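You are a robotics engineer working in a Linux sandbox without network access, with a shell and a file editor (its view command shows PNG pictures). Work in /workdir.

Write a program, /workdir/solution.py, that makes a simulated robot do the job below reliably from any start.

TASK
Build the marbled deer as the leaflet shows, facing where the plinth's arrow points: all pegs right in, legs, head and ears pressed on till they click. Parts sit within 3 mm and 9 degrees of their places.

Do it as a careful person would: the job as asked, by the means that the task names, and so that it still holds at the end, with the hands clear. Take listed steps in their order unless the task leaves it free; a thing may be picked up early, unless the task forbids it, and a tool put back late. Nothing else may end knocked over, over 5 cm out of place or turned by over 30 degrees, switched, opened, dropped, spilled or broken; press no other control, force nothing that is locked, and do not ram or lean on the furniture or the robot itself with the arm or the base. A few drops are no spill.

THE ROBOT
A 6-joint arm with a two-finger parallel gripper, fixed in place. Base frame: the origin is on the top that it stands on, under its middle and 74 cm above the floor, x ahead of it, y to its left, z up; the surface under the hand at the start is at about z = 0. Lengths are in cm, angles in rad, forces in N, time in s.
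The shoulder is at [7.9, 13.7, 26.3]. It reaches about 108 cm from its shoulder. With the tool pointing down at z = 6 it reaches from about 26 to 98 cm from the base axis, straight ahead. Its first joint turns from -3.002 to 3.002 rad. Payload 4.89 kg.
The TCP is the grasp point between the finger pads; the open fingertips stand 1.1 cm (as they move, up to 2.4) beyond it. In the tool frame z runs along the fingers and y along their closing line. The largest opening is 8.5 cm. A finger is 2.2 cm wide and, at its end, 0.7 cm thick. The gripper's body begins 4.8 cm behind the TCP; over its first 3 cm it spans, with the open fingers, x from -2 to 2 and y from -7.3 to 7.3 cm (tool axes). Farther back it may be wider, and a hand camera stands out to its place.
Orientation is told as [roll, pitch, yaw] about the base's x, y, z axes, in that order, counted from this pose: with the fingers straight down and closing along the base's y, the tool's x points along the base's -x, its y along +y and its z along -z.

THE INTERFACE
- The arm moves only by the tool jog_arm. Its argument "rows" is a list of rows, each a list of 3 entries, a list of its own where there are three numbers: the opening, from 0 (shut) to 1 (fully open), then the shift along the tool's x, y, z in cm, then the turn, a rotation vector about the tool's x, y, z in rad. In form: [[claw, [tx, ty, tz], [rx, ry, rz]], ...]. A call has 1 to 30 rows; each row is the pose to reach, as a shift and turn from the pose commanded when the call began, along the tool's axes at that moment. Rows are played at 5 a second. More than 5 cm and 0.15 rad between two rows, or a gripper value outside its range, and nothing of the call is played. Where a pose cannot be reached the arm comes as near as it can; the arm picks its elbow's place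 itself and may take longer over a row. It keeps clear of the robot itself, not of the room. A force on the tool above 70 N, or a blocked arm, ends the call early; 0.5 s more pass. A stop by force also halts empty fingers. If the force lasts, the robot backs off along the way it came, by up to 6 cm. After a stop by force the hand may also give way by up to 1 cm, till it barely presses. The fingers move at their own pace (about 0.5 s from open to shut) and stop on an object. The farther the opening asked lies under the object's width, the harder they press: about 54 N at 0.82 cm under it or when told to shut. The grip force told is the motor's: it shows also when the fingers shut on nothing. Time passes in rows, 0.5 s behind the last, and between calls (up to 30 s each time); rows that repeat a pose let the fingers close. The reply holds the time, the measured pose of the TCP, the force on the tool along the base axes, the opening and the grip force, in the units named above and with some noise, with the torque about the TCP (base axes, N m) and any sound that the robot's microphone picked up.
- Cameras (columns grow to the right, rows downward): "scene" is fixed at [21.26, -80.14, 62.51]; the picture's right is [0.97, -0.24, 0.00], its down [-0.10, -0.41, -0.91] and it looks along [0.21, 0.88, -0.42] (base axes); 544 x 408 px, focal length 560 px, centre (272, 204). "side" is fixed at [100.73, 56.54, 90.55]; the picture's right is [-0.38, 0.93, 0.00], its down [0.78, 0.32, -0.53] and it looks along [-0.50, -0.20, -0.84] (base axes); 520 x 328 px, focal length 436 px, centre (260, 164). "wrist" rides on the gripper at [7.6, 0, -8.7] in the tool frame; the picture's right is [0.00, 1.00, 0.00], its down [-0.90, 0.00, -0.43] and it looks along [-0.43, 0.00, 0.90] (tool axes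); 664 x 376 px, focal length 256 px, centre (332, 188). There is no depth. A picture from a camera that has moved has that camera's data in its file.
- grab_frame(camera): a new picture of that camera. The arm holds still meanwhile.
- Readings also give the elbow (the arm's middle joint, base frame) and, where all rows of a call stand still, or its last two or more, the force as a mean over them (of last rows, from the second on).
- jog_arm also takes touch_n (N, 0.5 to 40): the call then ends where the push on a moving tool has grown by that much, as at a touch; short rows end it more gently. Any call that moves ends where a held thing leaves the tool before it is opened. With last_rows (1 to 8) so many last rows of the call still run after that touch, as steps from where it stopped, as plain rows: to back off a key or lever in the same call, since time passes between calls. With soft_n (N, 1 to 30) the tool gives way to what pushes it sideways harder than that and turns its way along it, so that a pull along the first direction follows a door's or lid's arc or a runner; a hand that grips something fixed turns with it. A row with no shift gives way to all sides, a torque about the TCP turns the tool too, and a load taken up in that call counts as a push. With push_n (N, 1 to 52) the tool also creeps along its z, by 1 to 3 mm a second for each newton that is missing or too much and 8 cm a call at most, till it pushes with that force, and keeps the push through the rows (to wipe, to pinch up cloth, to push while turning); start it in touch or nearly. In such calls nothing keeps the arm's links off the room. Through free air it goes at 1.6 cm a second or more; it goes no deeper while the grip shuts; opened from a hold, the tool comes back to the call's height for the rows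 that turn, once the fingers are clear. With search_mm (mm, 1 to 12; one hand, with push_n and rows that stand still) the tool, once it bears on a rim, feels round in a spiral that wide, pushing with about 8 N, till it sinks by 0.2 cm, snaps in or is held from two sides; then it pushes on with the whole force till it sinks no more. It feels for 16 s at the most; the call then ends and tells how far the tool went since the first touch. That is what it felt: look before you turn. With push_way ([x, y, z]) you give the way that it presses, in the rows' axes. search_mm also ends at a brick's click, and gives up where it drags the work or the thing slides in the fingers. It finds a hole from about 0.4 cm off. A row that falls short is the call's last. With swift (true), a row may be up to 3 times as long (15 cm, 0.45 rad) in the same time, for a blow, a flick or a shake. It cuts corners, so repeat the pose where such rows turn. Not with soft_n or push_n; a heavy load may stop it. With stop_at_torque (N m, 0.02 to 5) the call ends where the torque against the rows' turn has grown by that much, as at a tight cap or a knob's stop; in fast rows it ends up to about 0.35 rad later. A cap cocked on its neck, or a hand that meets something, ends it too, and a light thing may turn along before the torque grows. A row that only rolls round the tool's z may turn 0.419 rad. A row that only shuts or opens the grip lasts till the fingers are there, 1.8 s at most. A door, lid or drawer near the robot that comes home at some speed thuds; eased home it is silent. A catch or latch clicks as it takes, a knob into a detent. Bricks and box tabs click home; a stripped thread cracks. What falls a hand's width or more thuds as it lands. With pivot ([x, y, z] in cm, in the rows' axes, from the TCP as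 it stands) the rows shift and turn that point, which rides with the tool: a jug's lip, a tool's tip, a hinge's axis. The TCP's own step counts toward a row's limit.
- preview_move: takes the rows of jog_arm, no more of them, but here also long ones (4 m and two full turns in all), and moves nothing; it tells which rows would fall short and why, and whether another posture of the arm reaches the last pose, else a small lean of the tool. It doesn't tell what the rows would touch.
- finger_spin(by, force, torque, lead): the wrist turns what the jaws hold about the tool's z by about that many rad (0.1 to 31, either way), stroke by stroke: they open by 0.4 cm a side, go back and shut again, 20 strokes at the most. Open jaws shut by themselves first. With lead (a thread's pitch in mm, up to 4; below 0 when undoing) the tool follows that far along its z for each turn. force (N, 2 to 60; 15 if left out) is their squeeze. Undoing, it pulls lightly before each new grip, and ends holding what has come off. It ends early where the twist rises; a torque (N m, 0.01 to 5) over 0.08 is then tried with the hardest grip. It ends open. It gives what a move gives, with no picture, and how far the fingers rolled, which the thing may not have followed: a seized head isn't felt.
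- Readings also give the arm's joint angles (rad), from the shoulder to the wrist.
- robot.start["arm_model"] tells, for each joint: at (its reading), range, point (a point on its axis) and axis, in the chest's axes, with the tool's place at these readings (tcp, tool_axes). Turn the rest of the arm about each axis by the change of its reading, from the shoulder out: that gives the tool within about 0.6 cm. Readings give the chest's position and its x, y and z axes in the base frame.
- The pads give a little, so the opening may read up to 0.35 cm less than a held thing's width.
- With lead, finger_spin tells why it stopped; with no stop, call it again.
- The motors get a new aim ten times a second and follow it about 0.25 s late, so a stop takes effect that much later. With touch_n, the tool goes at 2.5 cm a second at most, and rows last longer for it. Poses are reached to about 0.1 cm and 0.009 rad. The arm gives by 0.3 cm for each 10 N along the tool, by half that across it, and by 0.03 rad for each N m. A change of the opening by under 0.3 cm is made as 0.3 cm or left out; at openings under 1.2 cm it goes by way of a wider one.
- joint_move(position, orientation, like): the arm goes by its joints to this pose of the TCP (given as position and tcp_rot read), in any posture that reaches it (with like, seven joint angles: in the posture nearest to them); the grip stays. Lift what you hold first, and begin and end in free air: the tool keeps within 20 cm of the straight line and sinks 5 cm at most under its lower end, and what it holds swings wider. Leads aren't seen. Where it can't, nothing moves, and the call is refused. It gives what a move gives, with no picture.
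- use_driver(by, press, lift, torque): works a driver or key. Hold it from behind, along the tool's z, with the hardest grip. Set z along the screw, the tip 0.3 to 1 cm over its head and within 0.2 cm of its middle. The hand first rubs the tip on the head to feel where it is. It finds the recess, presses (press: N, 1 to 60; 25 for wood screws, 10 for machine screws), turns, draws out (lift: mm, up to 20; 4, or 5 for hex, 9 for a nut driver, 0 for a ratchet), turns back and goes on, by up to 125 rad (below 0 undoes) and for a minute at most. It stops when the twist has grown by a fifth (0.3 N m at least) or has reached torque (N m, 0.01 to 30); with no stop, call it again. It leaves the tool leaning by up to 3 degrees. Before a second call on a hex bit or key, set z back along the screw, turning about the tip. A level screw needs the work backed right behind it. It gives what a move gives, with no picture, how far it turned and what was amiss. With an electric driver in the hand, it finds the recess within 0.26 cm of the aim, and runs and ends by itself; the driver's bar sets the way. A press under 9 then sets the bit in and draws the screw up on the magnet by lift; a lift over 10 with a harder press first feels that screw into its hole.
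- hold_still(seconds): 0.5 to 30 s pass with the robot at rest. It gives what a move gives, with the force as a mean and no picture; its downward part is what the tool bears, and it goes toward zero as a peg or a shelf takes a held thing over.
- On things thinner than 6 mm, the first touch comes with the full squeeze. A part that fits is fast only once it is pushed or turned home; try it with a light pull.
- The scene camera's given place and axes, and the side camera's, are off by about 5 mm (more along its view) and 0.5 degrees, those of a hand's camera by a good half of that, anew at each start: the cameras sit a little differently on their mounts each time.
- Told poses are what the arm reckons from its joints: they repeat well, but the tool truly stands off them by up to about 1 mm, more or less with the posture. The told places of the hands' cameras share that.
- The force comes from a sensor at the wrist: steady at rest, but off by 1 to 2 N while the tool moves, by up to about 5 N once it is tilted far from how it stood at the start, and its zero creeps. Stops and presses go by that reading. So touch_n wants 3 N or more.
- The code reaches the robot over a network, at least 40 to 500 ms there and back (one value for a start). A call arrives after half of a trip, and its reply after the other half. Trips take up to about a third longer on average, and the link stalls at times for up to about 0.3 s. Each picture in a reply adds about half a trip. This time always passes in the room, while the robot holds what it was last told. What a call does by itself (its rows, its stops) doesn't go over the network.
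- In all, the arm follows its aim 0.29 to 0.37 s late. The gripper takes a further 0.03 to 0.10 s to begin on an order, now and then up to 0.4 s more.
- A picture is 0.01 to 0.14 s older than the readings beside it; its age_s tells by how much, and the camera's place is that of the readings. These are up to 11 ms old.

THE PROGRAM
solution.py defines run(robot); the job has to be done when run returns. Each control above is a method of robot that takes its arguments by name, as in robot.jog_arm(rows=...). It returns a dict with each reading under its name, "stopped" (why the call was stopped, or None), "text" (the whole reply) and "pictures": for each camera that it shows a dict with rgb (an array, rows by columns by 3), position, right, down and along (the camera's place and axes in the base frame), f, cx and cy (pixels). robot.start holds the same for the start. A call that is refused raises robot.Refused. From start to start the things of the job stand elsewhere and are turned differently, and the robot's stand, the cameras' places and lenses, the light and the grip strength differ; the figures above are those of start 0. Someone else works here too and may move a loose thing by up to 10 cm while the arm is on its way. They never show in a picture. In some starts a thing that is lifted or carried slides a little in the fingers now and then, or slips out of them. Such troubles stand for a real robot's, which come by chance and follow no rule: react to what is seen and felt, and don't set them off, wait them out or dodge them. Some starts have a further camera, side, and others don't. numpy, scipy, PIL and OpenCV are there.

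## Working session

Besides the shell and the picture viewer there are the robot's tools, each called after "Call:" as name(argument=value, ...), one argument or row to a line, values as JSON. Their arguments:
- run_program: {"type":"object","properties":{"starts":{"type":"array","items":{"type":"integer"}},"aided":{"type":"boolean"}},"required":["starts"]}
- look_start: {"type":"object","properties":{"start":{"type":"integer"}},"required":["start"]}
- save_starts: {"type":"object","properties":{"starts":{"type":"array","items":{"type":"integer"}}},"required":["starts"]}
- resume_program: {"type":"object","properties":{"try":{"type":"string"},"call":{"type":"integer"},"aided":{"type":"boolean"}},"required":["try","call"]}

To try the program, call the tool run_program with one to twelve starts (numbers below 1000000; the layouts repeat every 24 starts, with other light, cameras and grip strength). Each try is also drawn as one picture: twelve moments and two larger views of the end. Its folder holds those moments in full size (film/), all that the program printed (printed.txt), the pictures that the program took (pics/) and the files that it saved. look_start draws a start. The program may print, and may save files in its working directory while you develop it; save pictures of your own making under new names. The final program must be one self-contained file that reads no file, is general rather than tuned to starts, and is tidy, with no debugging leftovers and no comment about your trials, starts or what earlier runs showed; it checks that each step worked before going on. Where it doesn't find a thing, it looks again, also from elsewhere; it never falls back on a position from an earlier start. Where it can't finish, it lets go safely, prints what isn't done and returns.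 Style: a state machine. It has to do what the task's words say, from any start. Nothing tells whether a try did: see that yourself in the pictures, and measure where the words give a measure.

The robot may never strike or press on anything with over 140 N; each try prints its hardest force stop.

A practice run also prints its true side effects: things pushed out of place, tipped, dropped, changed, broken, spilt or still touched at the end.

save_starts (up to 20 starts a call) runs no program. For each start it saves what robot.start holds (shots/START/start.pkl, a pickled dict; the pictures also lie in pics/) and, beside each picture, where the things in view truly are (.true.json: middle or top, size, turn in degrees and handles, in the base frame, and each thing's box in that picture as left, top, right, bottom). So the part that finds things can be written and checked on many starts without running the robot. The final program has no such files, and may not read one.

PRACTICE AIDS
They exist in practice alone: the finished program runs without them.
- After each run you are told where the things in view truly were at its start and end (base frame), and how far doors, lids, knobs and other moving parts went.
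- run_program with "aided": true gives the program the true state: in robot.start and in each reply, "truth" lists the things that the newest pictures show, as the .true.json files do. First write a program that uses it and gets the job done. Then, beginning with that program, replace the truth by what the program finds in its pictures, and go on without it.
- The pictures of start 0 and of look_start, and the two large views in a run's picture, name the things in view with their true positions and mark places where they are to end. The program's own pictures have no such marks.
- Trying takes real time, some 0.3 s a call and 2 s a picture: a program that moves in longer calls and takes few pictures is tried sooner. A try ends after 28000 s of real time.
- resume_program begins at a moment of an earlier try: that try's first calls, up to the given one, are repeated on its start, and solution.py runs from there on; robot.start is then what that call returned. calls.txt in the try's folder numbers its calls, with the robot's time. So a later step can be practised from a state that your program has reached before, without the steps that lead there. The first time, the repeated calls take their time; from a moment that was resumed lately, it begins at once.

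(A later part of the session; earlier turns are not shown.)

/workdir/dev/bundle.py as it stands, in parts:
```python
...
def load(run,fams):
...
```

```bash
cd /workdir/dev; cat ed.py build.py main_dev.py devkit.py lib.py t.py; python3 -c "
import pickle,numpy as np
P=pickle.load(open('params1.pkl','rb'))
for k,v in P.items(): print(k,{a:round(float(b),3) for a,b in v.items()})
"
```

```text
def sub(f,a,b,n=1):
    import glob
    p=glob.glob(f'/workdir/dev/src/{f}_*.py')[0]; s=open(p).read(); assert s.count(a)>=1,(f,a); assert n==0 or s.count(a)==n,(f,a,s.count(a)); open(p,'w').write(s.replace(a,b))
def swap(f,name,new):
    """replaces a def (or method) by name"""
    import glob,re
    p=glob.glob(f'/workdir/dev/src/{f}_*.py')[0]; L=open(p).read().split('\n')
    i=[k for k,l in enumerate(L) if re.match(rf'\s*def {name}\(',l)]; assert len(i)==1,(name,i); i=i[0]
    ind=len(L[i])-len(L[i].lstrip()); j=i+1
    while j<len(L) and (not L[j].strip() or len(L[j])-len(L[j].lstrip())>ind): j+=1
    while not L[j-1].strip(): j-=1
    L[i:j]=new.strip('\n').split('\n') if new.strip() else []; open(p,'w').write('\n'.join(L))
#!/usr/bin/env python3
"""build.py final | dev [main.py] [resume.pkl] [last=N]"""
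import sys,glob,re,base64,os
src=['/workdir/dev/src/head.py']+sorted(glob.glob('/workdir/dev/src/?_*.py'))
text='\n\n'.join(open(f).read().strip('\n')+'\n' for f in src)
if sys.argv[1]=='final':
    text=''.join(l for l in text.splitlines(True) if not re.match(r'\s*(log|snap|keep)\(',l))
else:
    res='None'; main=None; last=99
    for a in sys.argv[2:]:
        if a.endswith('.pkl'): res=repr((int(os.path.basename(a)[1:5]),base64.b64encode(open(a,'rb').read()).decode()))
        elif a.startswith('last='): last=int(a[5:])
        else: main=a
    text+='\n\n'+open('/workdir/dev/devkit.py').read()+f'\n_RESUME={res}\n_LAST={last}\n'+open('/workdir/dev/'+(main or 'main_dev.py')).read()
compile(text,'solution.py','exec')
open('/workdir/solution.py','w').write(text); print(len(text.splitlines()),'lines')
def run(robot):
    if _RESUME:
        _STATE['n'] = _RESUME[0]
        import base64
        b = _thaw(_pickle.loads(base64.b64decode(_RESUME[1])), {}); b.hand.robot = _Recorder(robot); b.step = None
        for p in b.pads: p[2] = []
        first = b.choose
    else:
        b = Builder(_Recorder(robot)); first = b.survey
    if _LAST < 99: del STEPS[_LAST:]
    globals()["MOST_TROUBLES"] = 7
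    b.run(first)
    log('END', round(_time.time() - _STATE['t0']), dict(b.troubles), sorted(b.unsure))
# ---- development only
import pickle as _pickle, time as _time, os as _os, traceback as _tb, sys as _sys
np.set_printoptions(precision=3, suppress=True, linewidth=200)
_STATE = dict(n=0, t0=_time.time(), snaps=0)
def log(*a):
    with open("log.txt", "a") as f:
        print(f"[{_STATE['n']}]", *[round(float(x), 3) if isinstance(x, (float, np.floating)) else x for x in a], file=f)
def _draw(view, shape, T, screens=(), size=280):
    e = outline(shape, T, view, screens, 1.5); o, w = find_edges(view, e, 1.)
    P = np.clip(view.project(carry(T, shape.points)), 0, view.size); c = (P.min(0) + P.max(0)) / 2; h = max(np.ptp(P, axis=0).max() / 2 + 10, 25); k = size / (2 * h)
    M = np.array([[-k, 0, size / 2 + k * c[0]], [0, -k, size / 2 + k * c[1]]])
    im = cv2.warpAffine(np.clip(view.rgb * view.grey, 0, 255).astype(np.uint8)[:, :, ::-1].copy(), M, (size, size), flags=cv2.INTER_CUBIC)
    for p, oo, ww in zip(e.pixels @ M[:, :2].T + M[:, 2], o, w):
        cv2.circle(im, tuple((p * 8).round().astype(int)), 5, (0, 255, 0) if abs(oo) < .7 and ww > .15 else (0, 0, 255), -1, cv2.LINE_AA, 3)
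    return im
def snap(label, items):
    if not items: return
    im = np.hstack([_draw(*i) for i in items])
    cv2.putText(im, f"{_STATE['n']} {label}", (3, 14), 0, .5, (0, 255, 255), 1)
    _STATE['snaps'] += 1
    cv2.imwrite(f"s{_STATE['n']:04d}_{label}.jpg", im, [1, 90])
def _slim(r):
    r = dict(r); r['pictures'] = {k: dict(p, rgb=cv2.imencode('.png', np.asarray(p['rgb']))[1]) for k, p in r.get('pictures', {}).items()}
    return r
class _Recorder:
    def __init__(s, robot):
        s.robot, s.start, s.Refused = robot, robot.start, robot.Refused
        s.f = open("replies.pkl", "wb"); _pickle.dump((_STATE['n'], 'start', {}, _slim(robot.start)), s.f)
    def __getattr__(s, name):
        def call(**kw):
            r = getattr(s.robot, name)(**kw); _STATE['n'] += 1
            _pickle.dump((_STATE['n'], name, kw, _slim(r)), s.f); s.f.flush()
            if name != 'grab_frame':
                known = ('stopped in', 'time_s', 'position', 'tcp_rot', 'force', 'mean force', 'torque', 'width', 'finger_force', 'joint', 'elbow', 'chest')
                extra = [l for l in r['text'].split('\n') if not l.startswith(known)]
                opts = {k: (np.round(v, 2).tolist()) for k, v in kw.items() if k != 'rows'}
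                with open("calls.log", "a") as f:
                    print(f"[{_STATE['n']}] t={r.get('time_s')} {name} {len(kw.get('rows', []))} {opts or ''} p={r.get('position')} F={r.get('mean force', r.get('force'))} M={r.get('torque')} w={r.get('width')} g={r.get('finger_force')} {(r['stopped'] or '')[:60]} {extra or ''}", file=f)
                if extra or r['stopped'] and not opts: log('   !', (r['stopped'] or '')[:80], extra)
            return r
        return call
def keep(builder, label):
    robot, builder.hand.robot = builder.hand.robot, None
    try: _pickle.dump(_freeze(builder), open(f"k{_STATE['n']:04d}_{label.replace(' ', '_')}.pkl", "wb"))
    finally: builder.hand.robot = robot
def _freeze(o):
    if isinstance(o, View): return None
    if isinstance(o, tuple) and hasattr(o, '_fields'): return ('@nt', type(o).__name__, [_freeze(x) for x in o])
    if isinstance(o, list): return [_freeze(x) for x in o]
    if isinstance(o, Counter): return o
    if isinstance(o, dict): return {k: _freeze(v) for k, v in o.items() if k not in ('pictures', 'truth')}
    if type(o).__name__ in ('Builder', 'Scout', 'Shape', 'Mark', 'Hand', 'Table', 'Thing', 'Camera', 'Solid'): return ('@obj', type(o).__name__, _freeze(o.__dict__), id(o))
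    return o
def _thaw(o, seen):
    if isinstance(o, tuple) and o and isinstance(o[0], str) and o[0] == '@nt': return globals()[o[1]](*[_thaw(x, seen) for x in o[2]])
    if isinstance(o, tuple) and o and isinstance(o[0], str) and o[0] == '@obj':
        if o[3] not in seen:
            x = seen[o[3]] = object.__new__(globals()[o[1]]); x.__dict__.update(_thaw(o[2], seen))
        return seen[o[3]]
    if isinstance(o, list): return [_thaw(x, seen) for x in o]
    if isinstance(o, Counter): return o
    if isinstance(o, dict): return {k: _thaw(v, seen) for k, v in o.items()}
    return o
def truth_things(truth):
    out = []
    for t in truth:
        kind = {'collar': 'collar', 'ear': 'left ear'}.get(t['name'].split()[-1], t['name'].split()[-1])
        if kind not in SHAPES: continue
        R = turn(Z * np.radians(t['yaw'])); sh = SHAPES[kind]
        if t['tilt'] > 20: R = R @ turn(X * np.pi / 2)
        T = frame(np.array(t['centre']) - R @ sh.middle, R)
        if kind == 'leaflet': T = frame(np.array(t['centre']) * [1, 1, 0], R)
        if t['tilt'] == 0 and kind != 'antler': T[2, 3] = 0
        out.append(Thing(kind, T))
    return out
import glob,pickle,sys,os,inspect,time
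import types
for f in ['head']+sorted(os.path.basename(x)[:-3] for x in glob.glob('/workdir/dev/src/?_*.py')):
    p=f'/workdir/dev/src/{f}.py'; exec(compile(open(p).read(),p,'exec'))
np.set_printoptions(precision=3,suppress=True,linewidth=170)
def grid(ims,n):
    h=max(i.shape[0] for i in ims);w=max(i.shape[1] for i in ims);r=(len(ims)+n-1)//n
    o=np.zeros((r*h,n*w,3),np.uint8)
    for k,i in enumerate(ims): o[k//n*h:k//n*h+i.shape[0],k%n*w:k%n*w+i.shape[1]]=i
    return o
def draw(view,shape,T,screens=(),size=300,label='',half=None):
    e=outline(shape,T,view,screens,1.5); o,w=find_edges(view,e,1.)
    P=view.project(carry(T,shape.points)); P=np.clip(P,0,view.size); c=(P.min(0)+P.max(0))/2; h=half or max(np.ptp(P,axis=0).max()/2+8,20); k=size/(2*h)
    M=np.array([[-k,0,size/2+k*c[0]],[0,-k,size/2+k*c[1]]])
    im=cv2.warpAffine(np.clip(view.rgb*view.grey,0,255).astype(np.uint8)[:,:,::-1].copy(),M,(size,size),flags=cv2.INTER_CUBIC)
    for p,oo,ww in zip(e.pixels@M[:,:2].T+M[:,2],o,w):
        col=(0,255,0) if abs(oo)<.7 and ww>.15 else (0,0,255)
        cv2.circle(im,tuple((p*8).round().astype(int)),5,col,-1,cv2.LINE_AA,3)
    cv2.putText(im,label,(3,12),0,.42,(0,255,255),1)
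    return im
exec(compile(open('/workdir/dev/devkit.py').read(),'/workdir/dev/devkit.py','exec'))
def log(*a): print(*[round(float(x),3) if isinstance(x,(float,np.floating)) else x for x in a])
def replies(run):
    d=glob.glob(f'/workdir/runs/{run}*')[0]; out=[]
    with open(d+'/replies.pkl','rb') as f:
        while True:
            try: out.append(pickle.load(f))
            except EOFError: break
    return d,out
thaw=lambda p:_thaw(pickle.load(open(p,'rb')),{})
class Replay:
    """Plays back a run's replies from call n on."""
    class Refused(Exception): pass
    def __init__(s,run,n=0):
        s.d,R=replies(run); s.R={r[0]:r for r in R}; s.n=n; _STATE['n']=n
        s.start=s.full(min(s.R)) if min(s.R)==0 else None
    def full(s,n):
        r=dict(s.R[n][3]); k=n-min(s.R)
        r['pictures']={c:dict(p,rgb=cv2.imdecode(p['rgb'],1)) for c,p in r['pictures'].items()}
        return r
    def __getattr__(s,name):
        def call(**kw):
            s.n+=1; _STATE['n']=s.n
            if s.n not in s.R or s.R[s.n][1]!=name: raise EOFError(f'replay diverges at {s.n}: {name}')
            return s.full(s.n)
        return call
def resumed(run,label):
    d=glob.glob(f'/workdir/runs/{run}*')[0]; f=sorted(glob.glob(f'{d}/k*{label}*.pkl'))[0]
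    b=thaw(f); b.hand.robot=Replay(run,int(os.path.basename(f)[1:5])); return b
os.makedirs('/tmp/rp',exist_ok=True); os.chdir('/tmp/rp')
import json
def shot_truth(s):
    tr={}
    for f in glob.glob(f'/workdir/shots/{s}/pics/*.true.json'):
        for t in json.load(open(f))['things']: tr[t['name']+str(t['centre'])]=t
    return list(tr.values())
def run_views(run):
    """all pictures of a run as (n, camera name, View), and the truth"""
    rp=Replay(run); hand=Hand(rp); out=[]; tr={}; reading=rp.start
    for n in sorted(rp.R):
        r=rp.full(n)
        for t in r.get('truth',[]): tr[t['name']+str(np.round(t['centre']))]=t
        if 'position' in r: reading=r
        for c,p in r['pictures'].items():
            if c=='wrist':
                H=camera_pose(p)@inverse(hand.camera.told); v=View(p,H,hand.camera,[s.moved(H) for s in finger_screens(min(reading['width'],8.5))]+arm_screens(H)[:-1])
            else: v=View(p,camera_pose(p),Camera(np.eye(4)),arm_screens(tool_pose(reading)))
            v.hand=tool_pose(reading); out.append((n,c,v))
    return out,list(tr.values())
def bgr(v): return np.clip(v.rgb*v.grey,0,255).astype(np.uint8)[:,:,::-1].copy()
def survey_data(run,upto=100):
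    """wrist views (calibrated), kept scout, truth"""
    d=glob.glob(f'/workdir/runs/{run}*')[0]; b=thaw(sorted(glob.glob(d+'/k*survey*.pkl'))[0]); rp=Replay(run); V=[]; w=8.5
    for n in sorted(rp.R):
        if n>upto: break
        r=rp.R[n][3]; w=min(r.get('width',w),8.5)
        if 'wrist' in r['pictures'] and n>6:
            p=rp.full(n)['pictures']['wrist']; H=camera_pose(p)@inverse(b.hand.camera.told)
            v=View(p,H,b.hand.camera,[s.moved(H) for s in finger_screens(w)]+arm_screens(H)[:-1]); v.n=n; V.append(v)
    return V,b,pickle.load(open(d+'/truth.pkl','rb'))
def crop(v,place,r,size=200):
    c=v.project(np.array(place,float)); h=r*v.f/((place-v.pose[:3,3])@v.pose[:3,2]); k=size/(2*h)
    return cv2.warpAffine(bgr(v),np.array([[-k,0,size/2+k*c[0]],[0,-k,size/2+k*c[1]]]),(size,size),flags=cv2.INTER_CUBIC)
from lib import *
def show(b,name,pose=None):
    tb=b.table; step=[s for s in STEPS if s.name==name][0]; b.step=step; b.failed=[]
    part=b.part=[p for p in tb.things if p.kind==step.kind][0]; t=time.time()
    if pose is not None: part.pose=pose
    try: b.plan()
    except Trouble as e: print(name,part.pose[2,:3].round(1),e); return
    g=b.options[0]; H=part.pose@g.hand
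    print(name,part.pose[2,:3].round(1),'direct' if b.stop is None else f'stop up={b.stop[2,:3].round(1)}','cost',round(g.cost,1),'w',round(g.width,2),'lean',lean(H).round(2),'tip',tip_height(H,g.width).round(2),'c',(carry(inverse(g.hand),g.centre)-Z*tip_reach(g.width)).round(2),'t',round(time.time()-t,1))
if __name__=='__main__':
  for run,label,name in [('018_start49','k0435','left ear'),('018_start49','k0435','right ear'),('018_start51','k0465','left ear'),('018_start51','k0538','right ear'),('018_start51','k0359','collar')]:
    show(thaw(glob.glob(f'/workdir/runs/{run}/{label}*')[0]),name)
muzzle {'a': 1.822, 'b': 1.126, 'c': 1.366, 'p': 2.789, 'low': -0.858, 'z': 1.132, 'y': 0.004, 'e': 1.984, 'taper': -0.013, 'half': 0.465, 'L': 1.623, 'pz': 1.103, 'na': 0.633, 'nb': 0.355, 'nc': 0.494, 'ny': -1.009, 'nz': 1.517, 'np_': 1.94}
tail {'a': 1.116, 'b': 1.27, 'c': 1.148, 'p': 2.503, 'low': -0.699, 'z': 0.743, 'y': 0.011, 'e': 1.995, 'taper': -0.003, 'half': 0.465, 'L': 1.652, 'pz': 0.926}
arm {'a': 1.162, 'b': 1.312, 'c': 2.511, 'p': 2.872, 'z': 2.703, 'e': 2.001, 'taper': 0.0, 'half': 0.461, 'L': 1.58, 'pz': 3.912, 'ha': 0.899, 'hb': 1.059, 'hc': 0.8, 'hp': 2.99, 'hlow': -0.864, 'hz': 0.629}
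leg {'a': 1.816, 'b': 2.024, 'c': 2.885, 'p': 4.091, 'low': -0.713, 'high': 0.809, 'z': 2.07, 'e': 2.0, 'taper': -0.009, 'r': 0.506, 'top': 5.778, 'ta': 0.761, 'tb': 1.017, 'tc': 0.833, 'tp': 3.18, 'tlow': -0.712, 'tx': 0.689, 'ty': -1.948, 'tz': 0.615, 'hole': 0.456}
ear {'a': 1.057, 'b': 0.611, 'c': 2.003, 'p': 2.003, 'e': 2.042, 'taper': -0.008, 'lx': 1.188, 'ly': -0.002, 'lz': 1.73, 'ang': 0.728, 'half': 0.362, 'L': 1.141, 'r': 0.664, 'top': 0.667, 'edge': 0.053, 'wa': 0.599, 'wb': 0.211, 'wc': 1.342, 'wy': -0.426, 'wz': 0.111, 'ma': 0.533, 'mc': 1.295, 'my': -0.499, 'mz': 0.262}
antler {'r0': 0.469, 'z1': 2.949, 'r1': 0.475, 'x2': 1.218, 'z2': 5.642, 'x3': 0.061, 'z3': 3.377, 'x4': 2.013, 'z4': 4.128, 'r2': 0.394, 'x5': 0.637, 'z5': 4.031, 'x6': -0.277, 'z6': 5.636, 'r3': 0.398, 'half': 0.341, 'L': 1.133, 'r': 0.669, 'top': 0.46, 'edge': 0.012, 'low': 0.0}
head {'a': 4.517, 'b': 2.912, 'c': 3.541, 'p': 2.754, 'mid': 3.128, 'low': -0.888, 'e': 2.008, 'taper': -0.001, 'sz': 2.536, 'sh': 0.454, 'br': 0.848, 'x1': 3.211, 'z1': 6.502, 'x2': 1.254, 'z2': 6.757, 'edge': 0.09, 'hole': 0.359, 'ea': 0.353, 'eb': 0.256, 'ec': 0.472, 'ex': 1.903, 'ey': -2.565, 'ez': 4.25}
body {'a': 4.105, 'b': 2.817, 'c': 4.028, 'p': 2.791, 'mid': 2.845, 'low': -0.715, 'e': 2.015, 'taper': -0.001, 'tz': 2.169, 'az': 4.258, 'sh': 0.456, 'half': 0.607, 'L': 2.534, 'ba': 1.516, 'bc': 1.258, 'bz': 2.845}
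```

```bash
cd /workdir; cat dev/src/e_arm.py | sed -n 1,140p
```

```text
# ---------------------------------------------------------------- the arm's shape and reach

BASE = np.array([6.0, 0.0, 26.3])
UPPER_ARM, FOREARM, SIDE_STEP, WRIST_LINK, HAND_LENGTH = 42.5, 39.2, 13.4, 10.0, 24.2
JOINT_LOW = np.array([-2.9, -1.55, 0.2, -1.05, 0.33, -3.0])
JOINT_HIGH = np.array([2.9, 1.9, 2.78, 4.65, 2.8, 3.0])
HAND_DOWN = np.diag([-1.0, 1.0, -1.0])
FLANGE = np.array([[-1.0, 0, 0], [0, 0, 1], [0, 1, 0]])
FULL_WIDTH = 8.5
STAND = [box((-21, -20, 0), (16.5, 14.5, 10.2), "black"), box((-19.5, -19, 0), (-12.5, -12, 150), "black")]


def about(axis, angles):
    return turn(np.asarray(angles)[..., None] * axis)


def joints(T):
    """Joint angles (elbow up) for one or many hand poses; NaN where it is out of reach."""
    R = T[..., :3, :3]
    wrist = T[..., :3, 3] - HAND_LENGTH * R[..., 2] - BASE
    with np.errstate(invalid="ignore"):
        out = np.sqrt(wrist[..., 0] ** 2 + wrist[..., 1] ** 2 - SIDE_STEP ** 2)
        q1 = np.arctan2(wrist[..., 1], wrist[..., 0]) - np.arctan2(SIDE_STEP, np.nan_to_num(out))
        R = about(Z, -q1) @ R
        q5 = np.arccos(np.clip(R[..., 1, 2], -1, 1))
        pitch = np.arctan2(-R[..., 0, 2], -R[..., 2, 2])
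        x, z = out - WRIST_LINK * np.cos(pitch), wrist[..., 2] + WRIST_LINK * np.sin(pitch)
        q3 = np.arccos((x * x + z * z - UPPER_ARM ** 2 - FOREARM ** 2) / (2 * UPPER_ARM * FOREARM))
    q2 = np.arctan2(x, z) - np.arctan2(FOREARM * np.sin(q3), UPPER_ARM + FOREARM * np.cos(q3))
    roll = about(X, q5) @ about(Y, -pitch) @ R @ FLANGE.T
    return np.stack([q1, q2, q3, q2 + q3 - pitch, q5, np.arctan2(roll[..., 0, 2], roll[..., 0, 0])], -1)


def links(q):
    """For rows of joint angles: hand poses, and shoulder, elbow (two sides) and the three wrist points."""
    swing, pitch = about(Z, q[:, 0]), about(Y, q[:, 1] + q[:, 2] - q[:, 3])
    elbow = about(Y, q[:, 1]) @ (UPPER_ARM * Z)
    wrist = elbow + about(Y, q[:, 1] + q[:, 2]) @ (FOREARM * Z)
    side = SIDE_STEP * Y
    points = np.stack([side + 0 * elbow, elbow + side, elbow, wrist, wrist + side, wrist + side + pitch @ (WRIST_LINK * X)], 1)
    points = BASE + points @ swing.transpose(0, 2, 1)
    T = np.tile(np.eye(4), (len(q), 1, 1))
    T[:, :3, :3] = swing @ pitch @ about(X, -q[:, 4]) @ about(Y, q[:, 5]) @ FLANGE
    T[:, :3, 3] = points[:, 5] + HAND_LENGTH * T[:, :3, 2]
    return T, points


def tip_reach(width):
    """How far the fingertips stand beyond the TCP: they swing forward as they close."""
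    return np.sqrt(5.75 ** 2 - (width / 2 - 0.57) ** 2) - 3.3


@lru_cache(None)
def finger_balls(width):
    """Balls (x, y, z, radius) that fill the two pads, and those that fill the rest of the hand."""
    tip, half = tip_reach(width), width / 2
    pad = [(x, half + 0.35, tip - z, 0.35) for x in (-0.75, 0, 0.75) for z in (0.35, 0.9, 1.6, 2.4, 3.3)]
    pad += [(x, half + y, tip - 0.04, 0.05) for x in (-1.06, 1.06) for y in (0.05, 0.65)]
    rest = [(0, half + 0.7, tip - 1.3, 0.5), (0, half + 0.95, tip - 2.3, 0.75), (0, half + 1.4, tip - 3.5, 1.1), (0, half + 2.3, tip - 5.1, 1.2)]
    for share in (0, 0.4, 0.8):
        y, z = (1 - share) * np.array([half + 0.75, tip - 4.45]) + share * np.array([1.3, -7.75])
        rest += [(x, y, z, 0.75) for x in (-1.25, 0, 1.25)]
    rest += [(0, half / 2 + 3.6, tip / 2 - 7.4, 1.7), (0, 2.0, -6.9, 2.0), (0, 2.4, -9.2, 2.7)]
    pad, rest = (np.r_[balls, np.array(balls) * [1, -1, 1, 1]] for balls in (pad, rest))
    body = [(0, 0, -6.9, 2.1), (8.1, 0, -9.7, 2.4), (5.5, 0, -11.2, 1.3), (-4.5, 0, -9.6, 2.8)]
    return pad, np.r_[rest, body, [(0, 0, z, 4.4) for z in (-12.5, -15.5, -18.5, -21.5)]]


def hand_balls(width):
    return np.concatenate(finger_balls(round(width, 1)))


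def pad_shape(width):
    tip, solids = tip_reach(width), []
    for side in (-1, 1):
        inner, outer = side * (width / 2 + 0.034), side * (width / 2 + 0.7)
        corners = ((1.09, tip - 3.73), (1.09, tip - 0.56), (0.97, tip - 0.17), (0.69, tip))
        lines = [[(1.09, inner, tip - 0.56), (1.09, inner, tip - 3.73), X, -side * Y], [(1.09, outer, tip - 0.56), (1.09, outer, tip - 3.73), X, X],
                 [(1.09, inner, tip - 3.73), (1.09, outer, tip - 3.73), X, X]]
        points = [(u * x, y, z) for u in (-1, 1) for y in (inner, outer) for x, z in corners]
        solids.append(Solid(points, "black", BOX_FACES, lines).at((-0.04, 0, 0)))
    return Shape(solids)


def finger_screens(width):
    """What the hand hides from its own camera."""
    tip = tip_reach(width)
    back = [(0.8, 0.7, 0.3), (0.8, 1.1, 0.7), (1.4, 2.1, 3.0), (1.4, 0.1, 3.7), (2.0, 3.3, 5.0), (2.0, 0.0, 4.2), (2.0, 3.3, 7.0), (2.0, 0.0, 7.0)]
    backs = [Solid([(u * x, side * (width / 2 + y), tip - z) for u in (-1, 1) for x, y, z in back], "black") for side in (-1, 1)]
    return pad_shape(width).solids + backs + [box((-2.1, -7.3, -8), (2.1, 7.3, -4.7), "black")]


def arm_screens(T):
    """The arm with its hand at T, as it shows in pictures; the hand itself comes last."""
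    p = links(np.nan_to_num(joints(T))[None])[1][0]
    rods = [(BASE * [1, 1, 0.3], BASE, 9), (BASE, p[0], 8), (p[0], p[1], 7.5), (p[1], p[2], 7.5), (p[2], p[3], 6), (p[3], p[4], 6), (p[4], p[5], 6)]
    return STAND + [rod(a, b, radius, "black") for a, b, radius in rods] + [rod(p[5], carry(T, -3 * Z), 8, "black")]


def segment_gap(points, start, end):
    start, step = start[:, None], (end - start)[:, None]
    share = np.clip(((points - start) * step).sum(-1) / (step * step).sum(-1), 0, 1)
    return np.linalg.norm(points - start - share[..., None] * step, axis=-1)


def ball_gaps(centres, radii, solids, level=0.0, enough=4.0):
    """The least gap between each row of balls and the solids or that level."""
    least = np.minimum((centres[..., 2] - radii).min(1) - level, enough)
    low, high = centres.min((0, 1)) - radii.max() - enough, centres.max((0, 1)) + radii.max() + enough
    for solid in solids:
        if (solid.middle + solid.radius < low).any() or (solid.middle - solid.radius > high).any():
            continue
        row, ball = np.nonzero(((centres - solid.middle) ** 2).sum(-1) < (solid.radius + radii + enough) ** 2)
        np.minimum.at(least, row, solid.gap(centres[row, ball]) - radii[ball])
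    return least


def placed_balls(poses, balls):
    return balls[:, :3] @ poses[:, :3, :3].transpose(0, 2, 1) + poses[:, None, :3, 3]


def tip_height(poses, width):
    """How high the lowest corner of the fingertips stands."""
    up = poses[..., 2, :]
    return up[..., 3] + up[..., 2] * tip_reach(width) - 1.1 * np.abs(up[..., 0]) - (width / 2 + 0.7) * np.abs(up[..., 1])


def posture_margin(q):
    """How far, in cm, rows of joint angles keep the arm off itself; very low beyond the joints' ranges."""
    valid = ((q >= JOINT_LOW) & (q <= JOINT_HIGH)).all(1)
    T, p = links(np.nan_to_num(q))
    hand = np.array([(0, 0, 0, 5.0), (0, 0, -7, 6.5), (8.1, 0, -9.7, 2.5), (0, 0, -13, 4.4), (0, 0, -19, 4.4)])
    centres = np.concatenate([placed_balls(T, hand), p[:, 4:]], 1)
    radii = np.r_[hand[:, 3], 5.5, 5.5]
    foot = np.broadcast_to(BASE, p[:, 0].shape)
    gaps = [segment_gap(centres, p[:, 0], p[:, 1]) - radii - 8.0, segment_gap(centres, foot * [1, 1, 0.3], foot) - radii - 9.0,
            segment_gap(centres[:, :5], p[:, 2], p[:, 3]) - radii[:5] - 5.5]
    return np.where(valid, np.concatenate(gaps, 1).min(1), -99.0)
```

```bash
cd /workdir/runs/020_start57; grep -n "touch\|=====\|TROUBLE" log.txt | sed -n 28,75p | cut -c1-130
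```

```text
129:[359] ===== head 834
142:[396] touch 4 1.176 [-0.473 -0.319  1.566]
143:[399] touch 6 1.127 [-0.354 -0.63   2.466]
144:[402] touch 8 0.577 [-0.261  0.308  1.369]
145:[405] touch 10 0.547 [ 0.165 -0.408  1.33 ]
146:[407] touch None 0.557 [-0.22   0.437  0.859]
147:[410] touch 12 0.517 [-0.266 -0.135  1.318]
153:[421] ===== left ear 988
157:[432] touched down -0.123
164:[450] touch 4 1.305 [-0.218  0.183  0.47 ]
165:[453] touch 6 1.295 [-0.108  0.298  0.848]
166:[456] touch 8 1.295 [-0.228  0.183  0.92 ]
167:[459] touch 10 1.245 [0.066 0.387 0.006]
168:[461]    ! stopped in row 4: it sank and bears again, or is held from two sides; the comman ['the tool went since the first to
169:[462] touch None -0.259 [0.58  0.522 2.642]
171:[469] ===== right ear 1113
176:[479] touched down -0.087
183:[504] touched down -0.082
190:[524] touch 4 1.247 [-0.055  0.102 -0.161]
191:[527] touch 6 1.177 [-0.115 -0.025  0.648]
192:[530] touch 8 1.186 [0.178 0.469 1.175]
193:[533] touch 10 1.157 [-0.515  0.275  1.063]
194:[535]    ! stopped in row 4: the held thing left the tool; the commanded pose is now the me ['the tool went since the first to
195:[535] TROUBLE insert the part slipped out of the fingers
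201:[560] touched down -0.047
208:[580] touch 4 0.179 [-0.612 -0.253  0.756]
212:[587] ===== left antler 1408
219:[606] TROUBLE aim the antler can't be made out in the fingers
228:[639] touched down -0.054
235:[656] touch 4 1.127 [-0.395  0.13   0.116]
236:[659] touch 6 1.107 [-0.123 -0.138 -0.048]
237:[662] touch 8 -0.074 [ 1.479 -1.103  5.379]
241:[672] ===== right antler 1628
251:[700] touch 4 0.003 [0.134 0.177 0.008]
253:[706] ===== muzzle 1694
257:[717] touched down -0.11
262:[728] TROUBLE aim the deer is not as it should be
268:[752] touched down -0.109
279:[786] TROUBLE aim the deer is not as it should be
285:[810] touched down -0.091
296:[844] TROUBLE aim the deer is not as it should be
302:[868] touched down -0.083
313:[903] TROUBLE aim the deer is not as it should be
319:[927] touched down -0.103
330:[961] TROUBLE aim the deer is not as it should be
336:[985] touched down -0.089
347:[1020] TROUBLE aim the deer is not as it should be
353:[1045] touched down -0.08
```

```bash
cd /workdir/dev; cat lateral.py inhand.py; sed -n 140,240p src/e_arm.py
```

```text
exec(open('/workdir/dev/lib.py').read())
import re
rows=[]
for run in sys.argv[1:]:
  for d in sorted(glob.glob(f'/workdir/runs/{run}*')):
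    _,R=replies(os.path.basename(d)); R={r[0]:r for r in R}
    ks=sorted(glob.glob(d+'/k*.pkl'))
    if not ks: continue
    P=thaw(ks[-1]).table.plinth
    L=open(d+'/log.txt').read().split('\n'); name=None; grp=[]
    for l in L+['[0] ===== end end']:
        m=re.match(r'\[(\d+)\] (.*)',l)
        if not m: continue
        n,t=int(m[1]),m[2]
        if t.startswith('touch '): grp.append((n,t)); continue
        if t.startswith('   !'): continue
        if grp:
            st=[s for s in STEPS if s.name==name][0]; way=(P@SEATS[name])[:3,:3]@st.way
            a,b=tool_pose(R[grp[0][0]-2][3]),tool_pose(R[grp[-1][0]][3])
            mf=lambda r:np.array(r.get('mean force',r['force'])); dF=mf(R[grp[-1][0]][3])-mf(R[grp[0][0]-2][3])
            e=(b-a)[:3,3]; e-=way*(e@way); dF-=way*(dF@way)
            short=float(grp[-1][1].split()[2]); first=float(grp[0][1].split()[2])
            if short<st.depth-0.5: rows.append((name,os.path.basename(d)[-7:],e@a[:3,:3],dF@a[:3,:3],way@a[:3,:3],twist(a,b)[3:],len(grp),first-st.depth,short))
            grp=[]
        if t.startswith('====='): name=' '.join(t.split()[1:-1])
np.set_printoptions(precision=2,formatter={'float':lambda x:f'{x:5.2f}'})
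for r in sorted(rows,key=lambda r:(r[0].split()[-1],r[1])): print(f'{r[0]:12s}',r[1],'e',r[2],'F',r[3],'way',r[4],'n',r[6],f'{r[7]:.2f} {r[8]:.2f}')
import sys,glob,re
rows=[]
for run in sys.argv[1:]:
  for d in sorted(glob.glob(f'/workdir/runs/{run}*')):
    cur=None
    for l in open(d+'/log.txt'):
        t=l.strip().split(' ',1)[-1]
        if t.startswith('====='): name=t.split()[-2]
        if t.startswith('grasp'):
            cur=[name,d[-2:],re.sub(r'\s+',' ',t[t.index('line'):t.index('lean')]).replace('line','').replace('along','').replace('-0. ','0 ').replace('0. ','0 '),[]]; rows.append(cur)
        if t.startswith('in hand') and cur: cur[3].append([float(x) for x in re.findall(r'-?\d+\.\d*',t)])
for r in sorted(rows,key=lambda r:(r[0],r[2])):
    if len(r[3])>=2:
        f=r[3][0]; rest=[sum(x[i] for x in r[3][1:3]) for i in range(1,7)]
        print(f'{r[0]:7s}{r[1]} {r[2]:38s} {f[0]:.2f}',' '.join(f'{100*x:4.0f}' for x in f[1:]),' |',' '.join(f'{100*x:4.0f}' for x in rest))

def clearance(poses, balls, solids, level=0.0):
    """For hand poses: the least gap to the solids and to that level, with the arm's gaps counted 1.5 cm short."""
    poses = np.asarray(poses).reshape(-1, 4, 4)
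    q = joints(poses)
    gap = np.minimum(posture_margin(q), 4.0)
    some = np.flatnonzero(gap > -50)
    if len(some):
        p = links(q[some])[1]
        chain = np.concatenate([np.linspace(p[:, a], p[:, b], n, axis=1) for a, b, n in ((0, 1, 6), (2, 3, 8), (3, 4, 3), (4, 5, 3))], 1)
        chain = np.concatenate([chain, 1.4 * p[:, 5:] - 0.4 * p[:, 4:5], 1.3 * p[:, 3:4] - 0.3 * p[:, 4:5]], 1)
        radii = np.r_[[8.0] * 6, [6.0] * 8, [5.6] * 6, 4.6, 5.0] + 1.5
        gap[some] = np.min([gap[some], ball_gaps(chain[:, 2:], radii[2:], solids + STAND),
                            ball_gaps(placed_balls(poses[some], balls), balls[:, 3], solids + STAND, level)], 0)
    return gap


def straight(A, B, length=2.0, angle=0.1):
    """Poses on the straight way from A to B, without A."""
    d = twist(A, B)
    n = int(np.ceil(max(np.linalg.norm(d[:3]) / length, np.linalg.norm(d[3:]) / angle, 1e-6)))
    return [A @ frame(d[:3] * k / n, d[3:] * k / n) for k in range(1, n + 1)]


def by_joints(A, B):
    """Poses on the way from A to B on which the joints turn evenly and the height changes evenly."""
    qa, qb = joints(A), joints(B)
    n = int(max(apart(A, B)[0] / 2.5, np.abs(qb - qa).max() / 0.08)) + 1
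    poses = links(np.linspace(qa, qb, n + 1)[1:])[0]
    poses[:, :3, 3] = np.linspace(polar(A[:3, 3]), polar(B[:3, 3]), n + 1)[1:]
    radius, bearing = poses[:, 0, 3].copy(), poses[:, 1, 3].copy()
    poses[:, 0, 3], poses[:, 1, 3] = BASE[0] + radius * np.cos(bearing), radius * np.sin(bearing)
    return list(poses)


def polar(p):
    return np.array([np.hypot(p[0] - BASE[0], p[1]), np.arctan2(p[1], p[0] - BASE[0]), p[2]])


def upright(T, height):
    """The hand pointing straight down over T, at that height, with its roll kept."""
    z = T[:3, 2]
    axis = np.cross(z, -Z)
    R = turn(axis / max(np.linalg.norm(axis), 1e-9) * np.arccos(np.clip(-z[2], -1, 1))) @ T[:3, :3]
    return frame((T[0, 3], T[1, 3], height), R)


def detours(T, count, chance):
    """Poses near T that a way may lead through: some above it, and some at random."""
    radius, bearing, height = polar(T[:3, 3])
    inward = np.array([np.cos(bearing), np.sin(bearing), 0]) * (np.clip(radius, 45, 70) - radius)
    poses = [T @ frame(-Z * back) for back in (3, 7)] + [shifted(T, Z * up) for up in (2, 5, 9, 14, 20, 28)]
    poses += [shifted(upright(T, height + up), inward * share) for up in (5, 12, 22, 34) for share in (0.4, 1)]
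    for _ in range(count):
        shift = chance.uniform([-1, -1, -0.2], [1, 1, 1.6]) * chance.choice([6, 12, 22])
        start = T if chance.random() < 0.5 else upright(T, height)
        poses.append(frame(T[:3, 3] + shift, turn(chance.normal(0, 1, 3) * [0.15, 0.15, 0.7]) @ start[:3, :3]))
    return poses


def route(A, B, balls, solids, floor=0.0):
    """Poses that lead from A to B clear of everything and, away from the ends, above floor; or None."""
    end_gaps, ends = clearance([A, B], balls, solids), np.array([A[:3, 3], B[:3, 3]])

    def free(poses):
        places = np.array(poses)[:, None, :3, 3]
        needed = np.minimum((end_gaps - 0.2 + 0.25 * np.linalg.norm(places - ends, axis=2)).min(1), 2.0)
        lowest = np.minimum((ends[:, 2] - 4 + np.linalg.norm((places - ends)[..., :2], axis=2)).min(1), floor)
        return (places[:, 0, 2] >= lowest) & (clearance(poses, balls, solids) >= needed)

    def leg(P, Q):
        distance, angle = apart(P, Q)
        poses = straight(P, Q) if angle < 0.6 and distance < 15 else by_joints(P, Q)
        smooth = (np.abs(np.diff(joints(np.array([P] + poses)), axis=0)) < 0.5).all()
        return poses if smooth and free(poses).all() else None

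    if end_gaps.min() < -50:
        return None
    chance = np.random.default_rng(0)
    for count in (0, 25):
        nodes = detours(A, count, chance) + detours(B, count, chance)
        nodes = np.array([A, B] + list(itertools.compress(nodes, free(nodes))))
        q, places = joints(nodes), nodes[:, :3, 3]
        lengths = 2 + np.linalg.norm(places[:, None] - places, axis=2) + 8 * np.linalg.norm(q[:, None] - q, axis=2)
        legs = {}
        while len(legs) < 350:
            before = dijkstra(lengths, indices=1, return_predecessors=True)[1]
            if before[0] < 0:
                break
            poses, here = [], 0
            while here != 1:
                key = here, before[here]
                if key not in legs:
                    legs[key] = leg(nodes[here], nodes[before[here]])
                if legs[key] is None:
                    lengths[key] = lengths[key[::-1]] = 0
                    break
                poses, here = poses + legs[key], before[here]
            else:
                return poses
    return None
```

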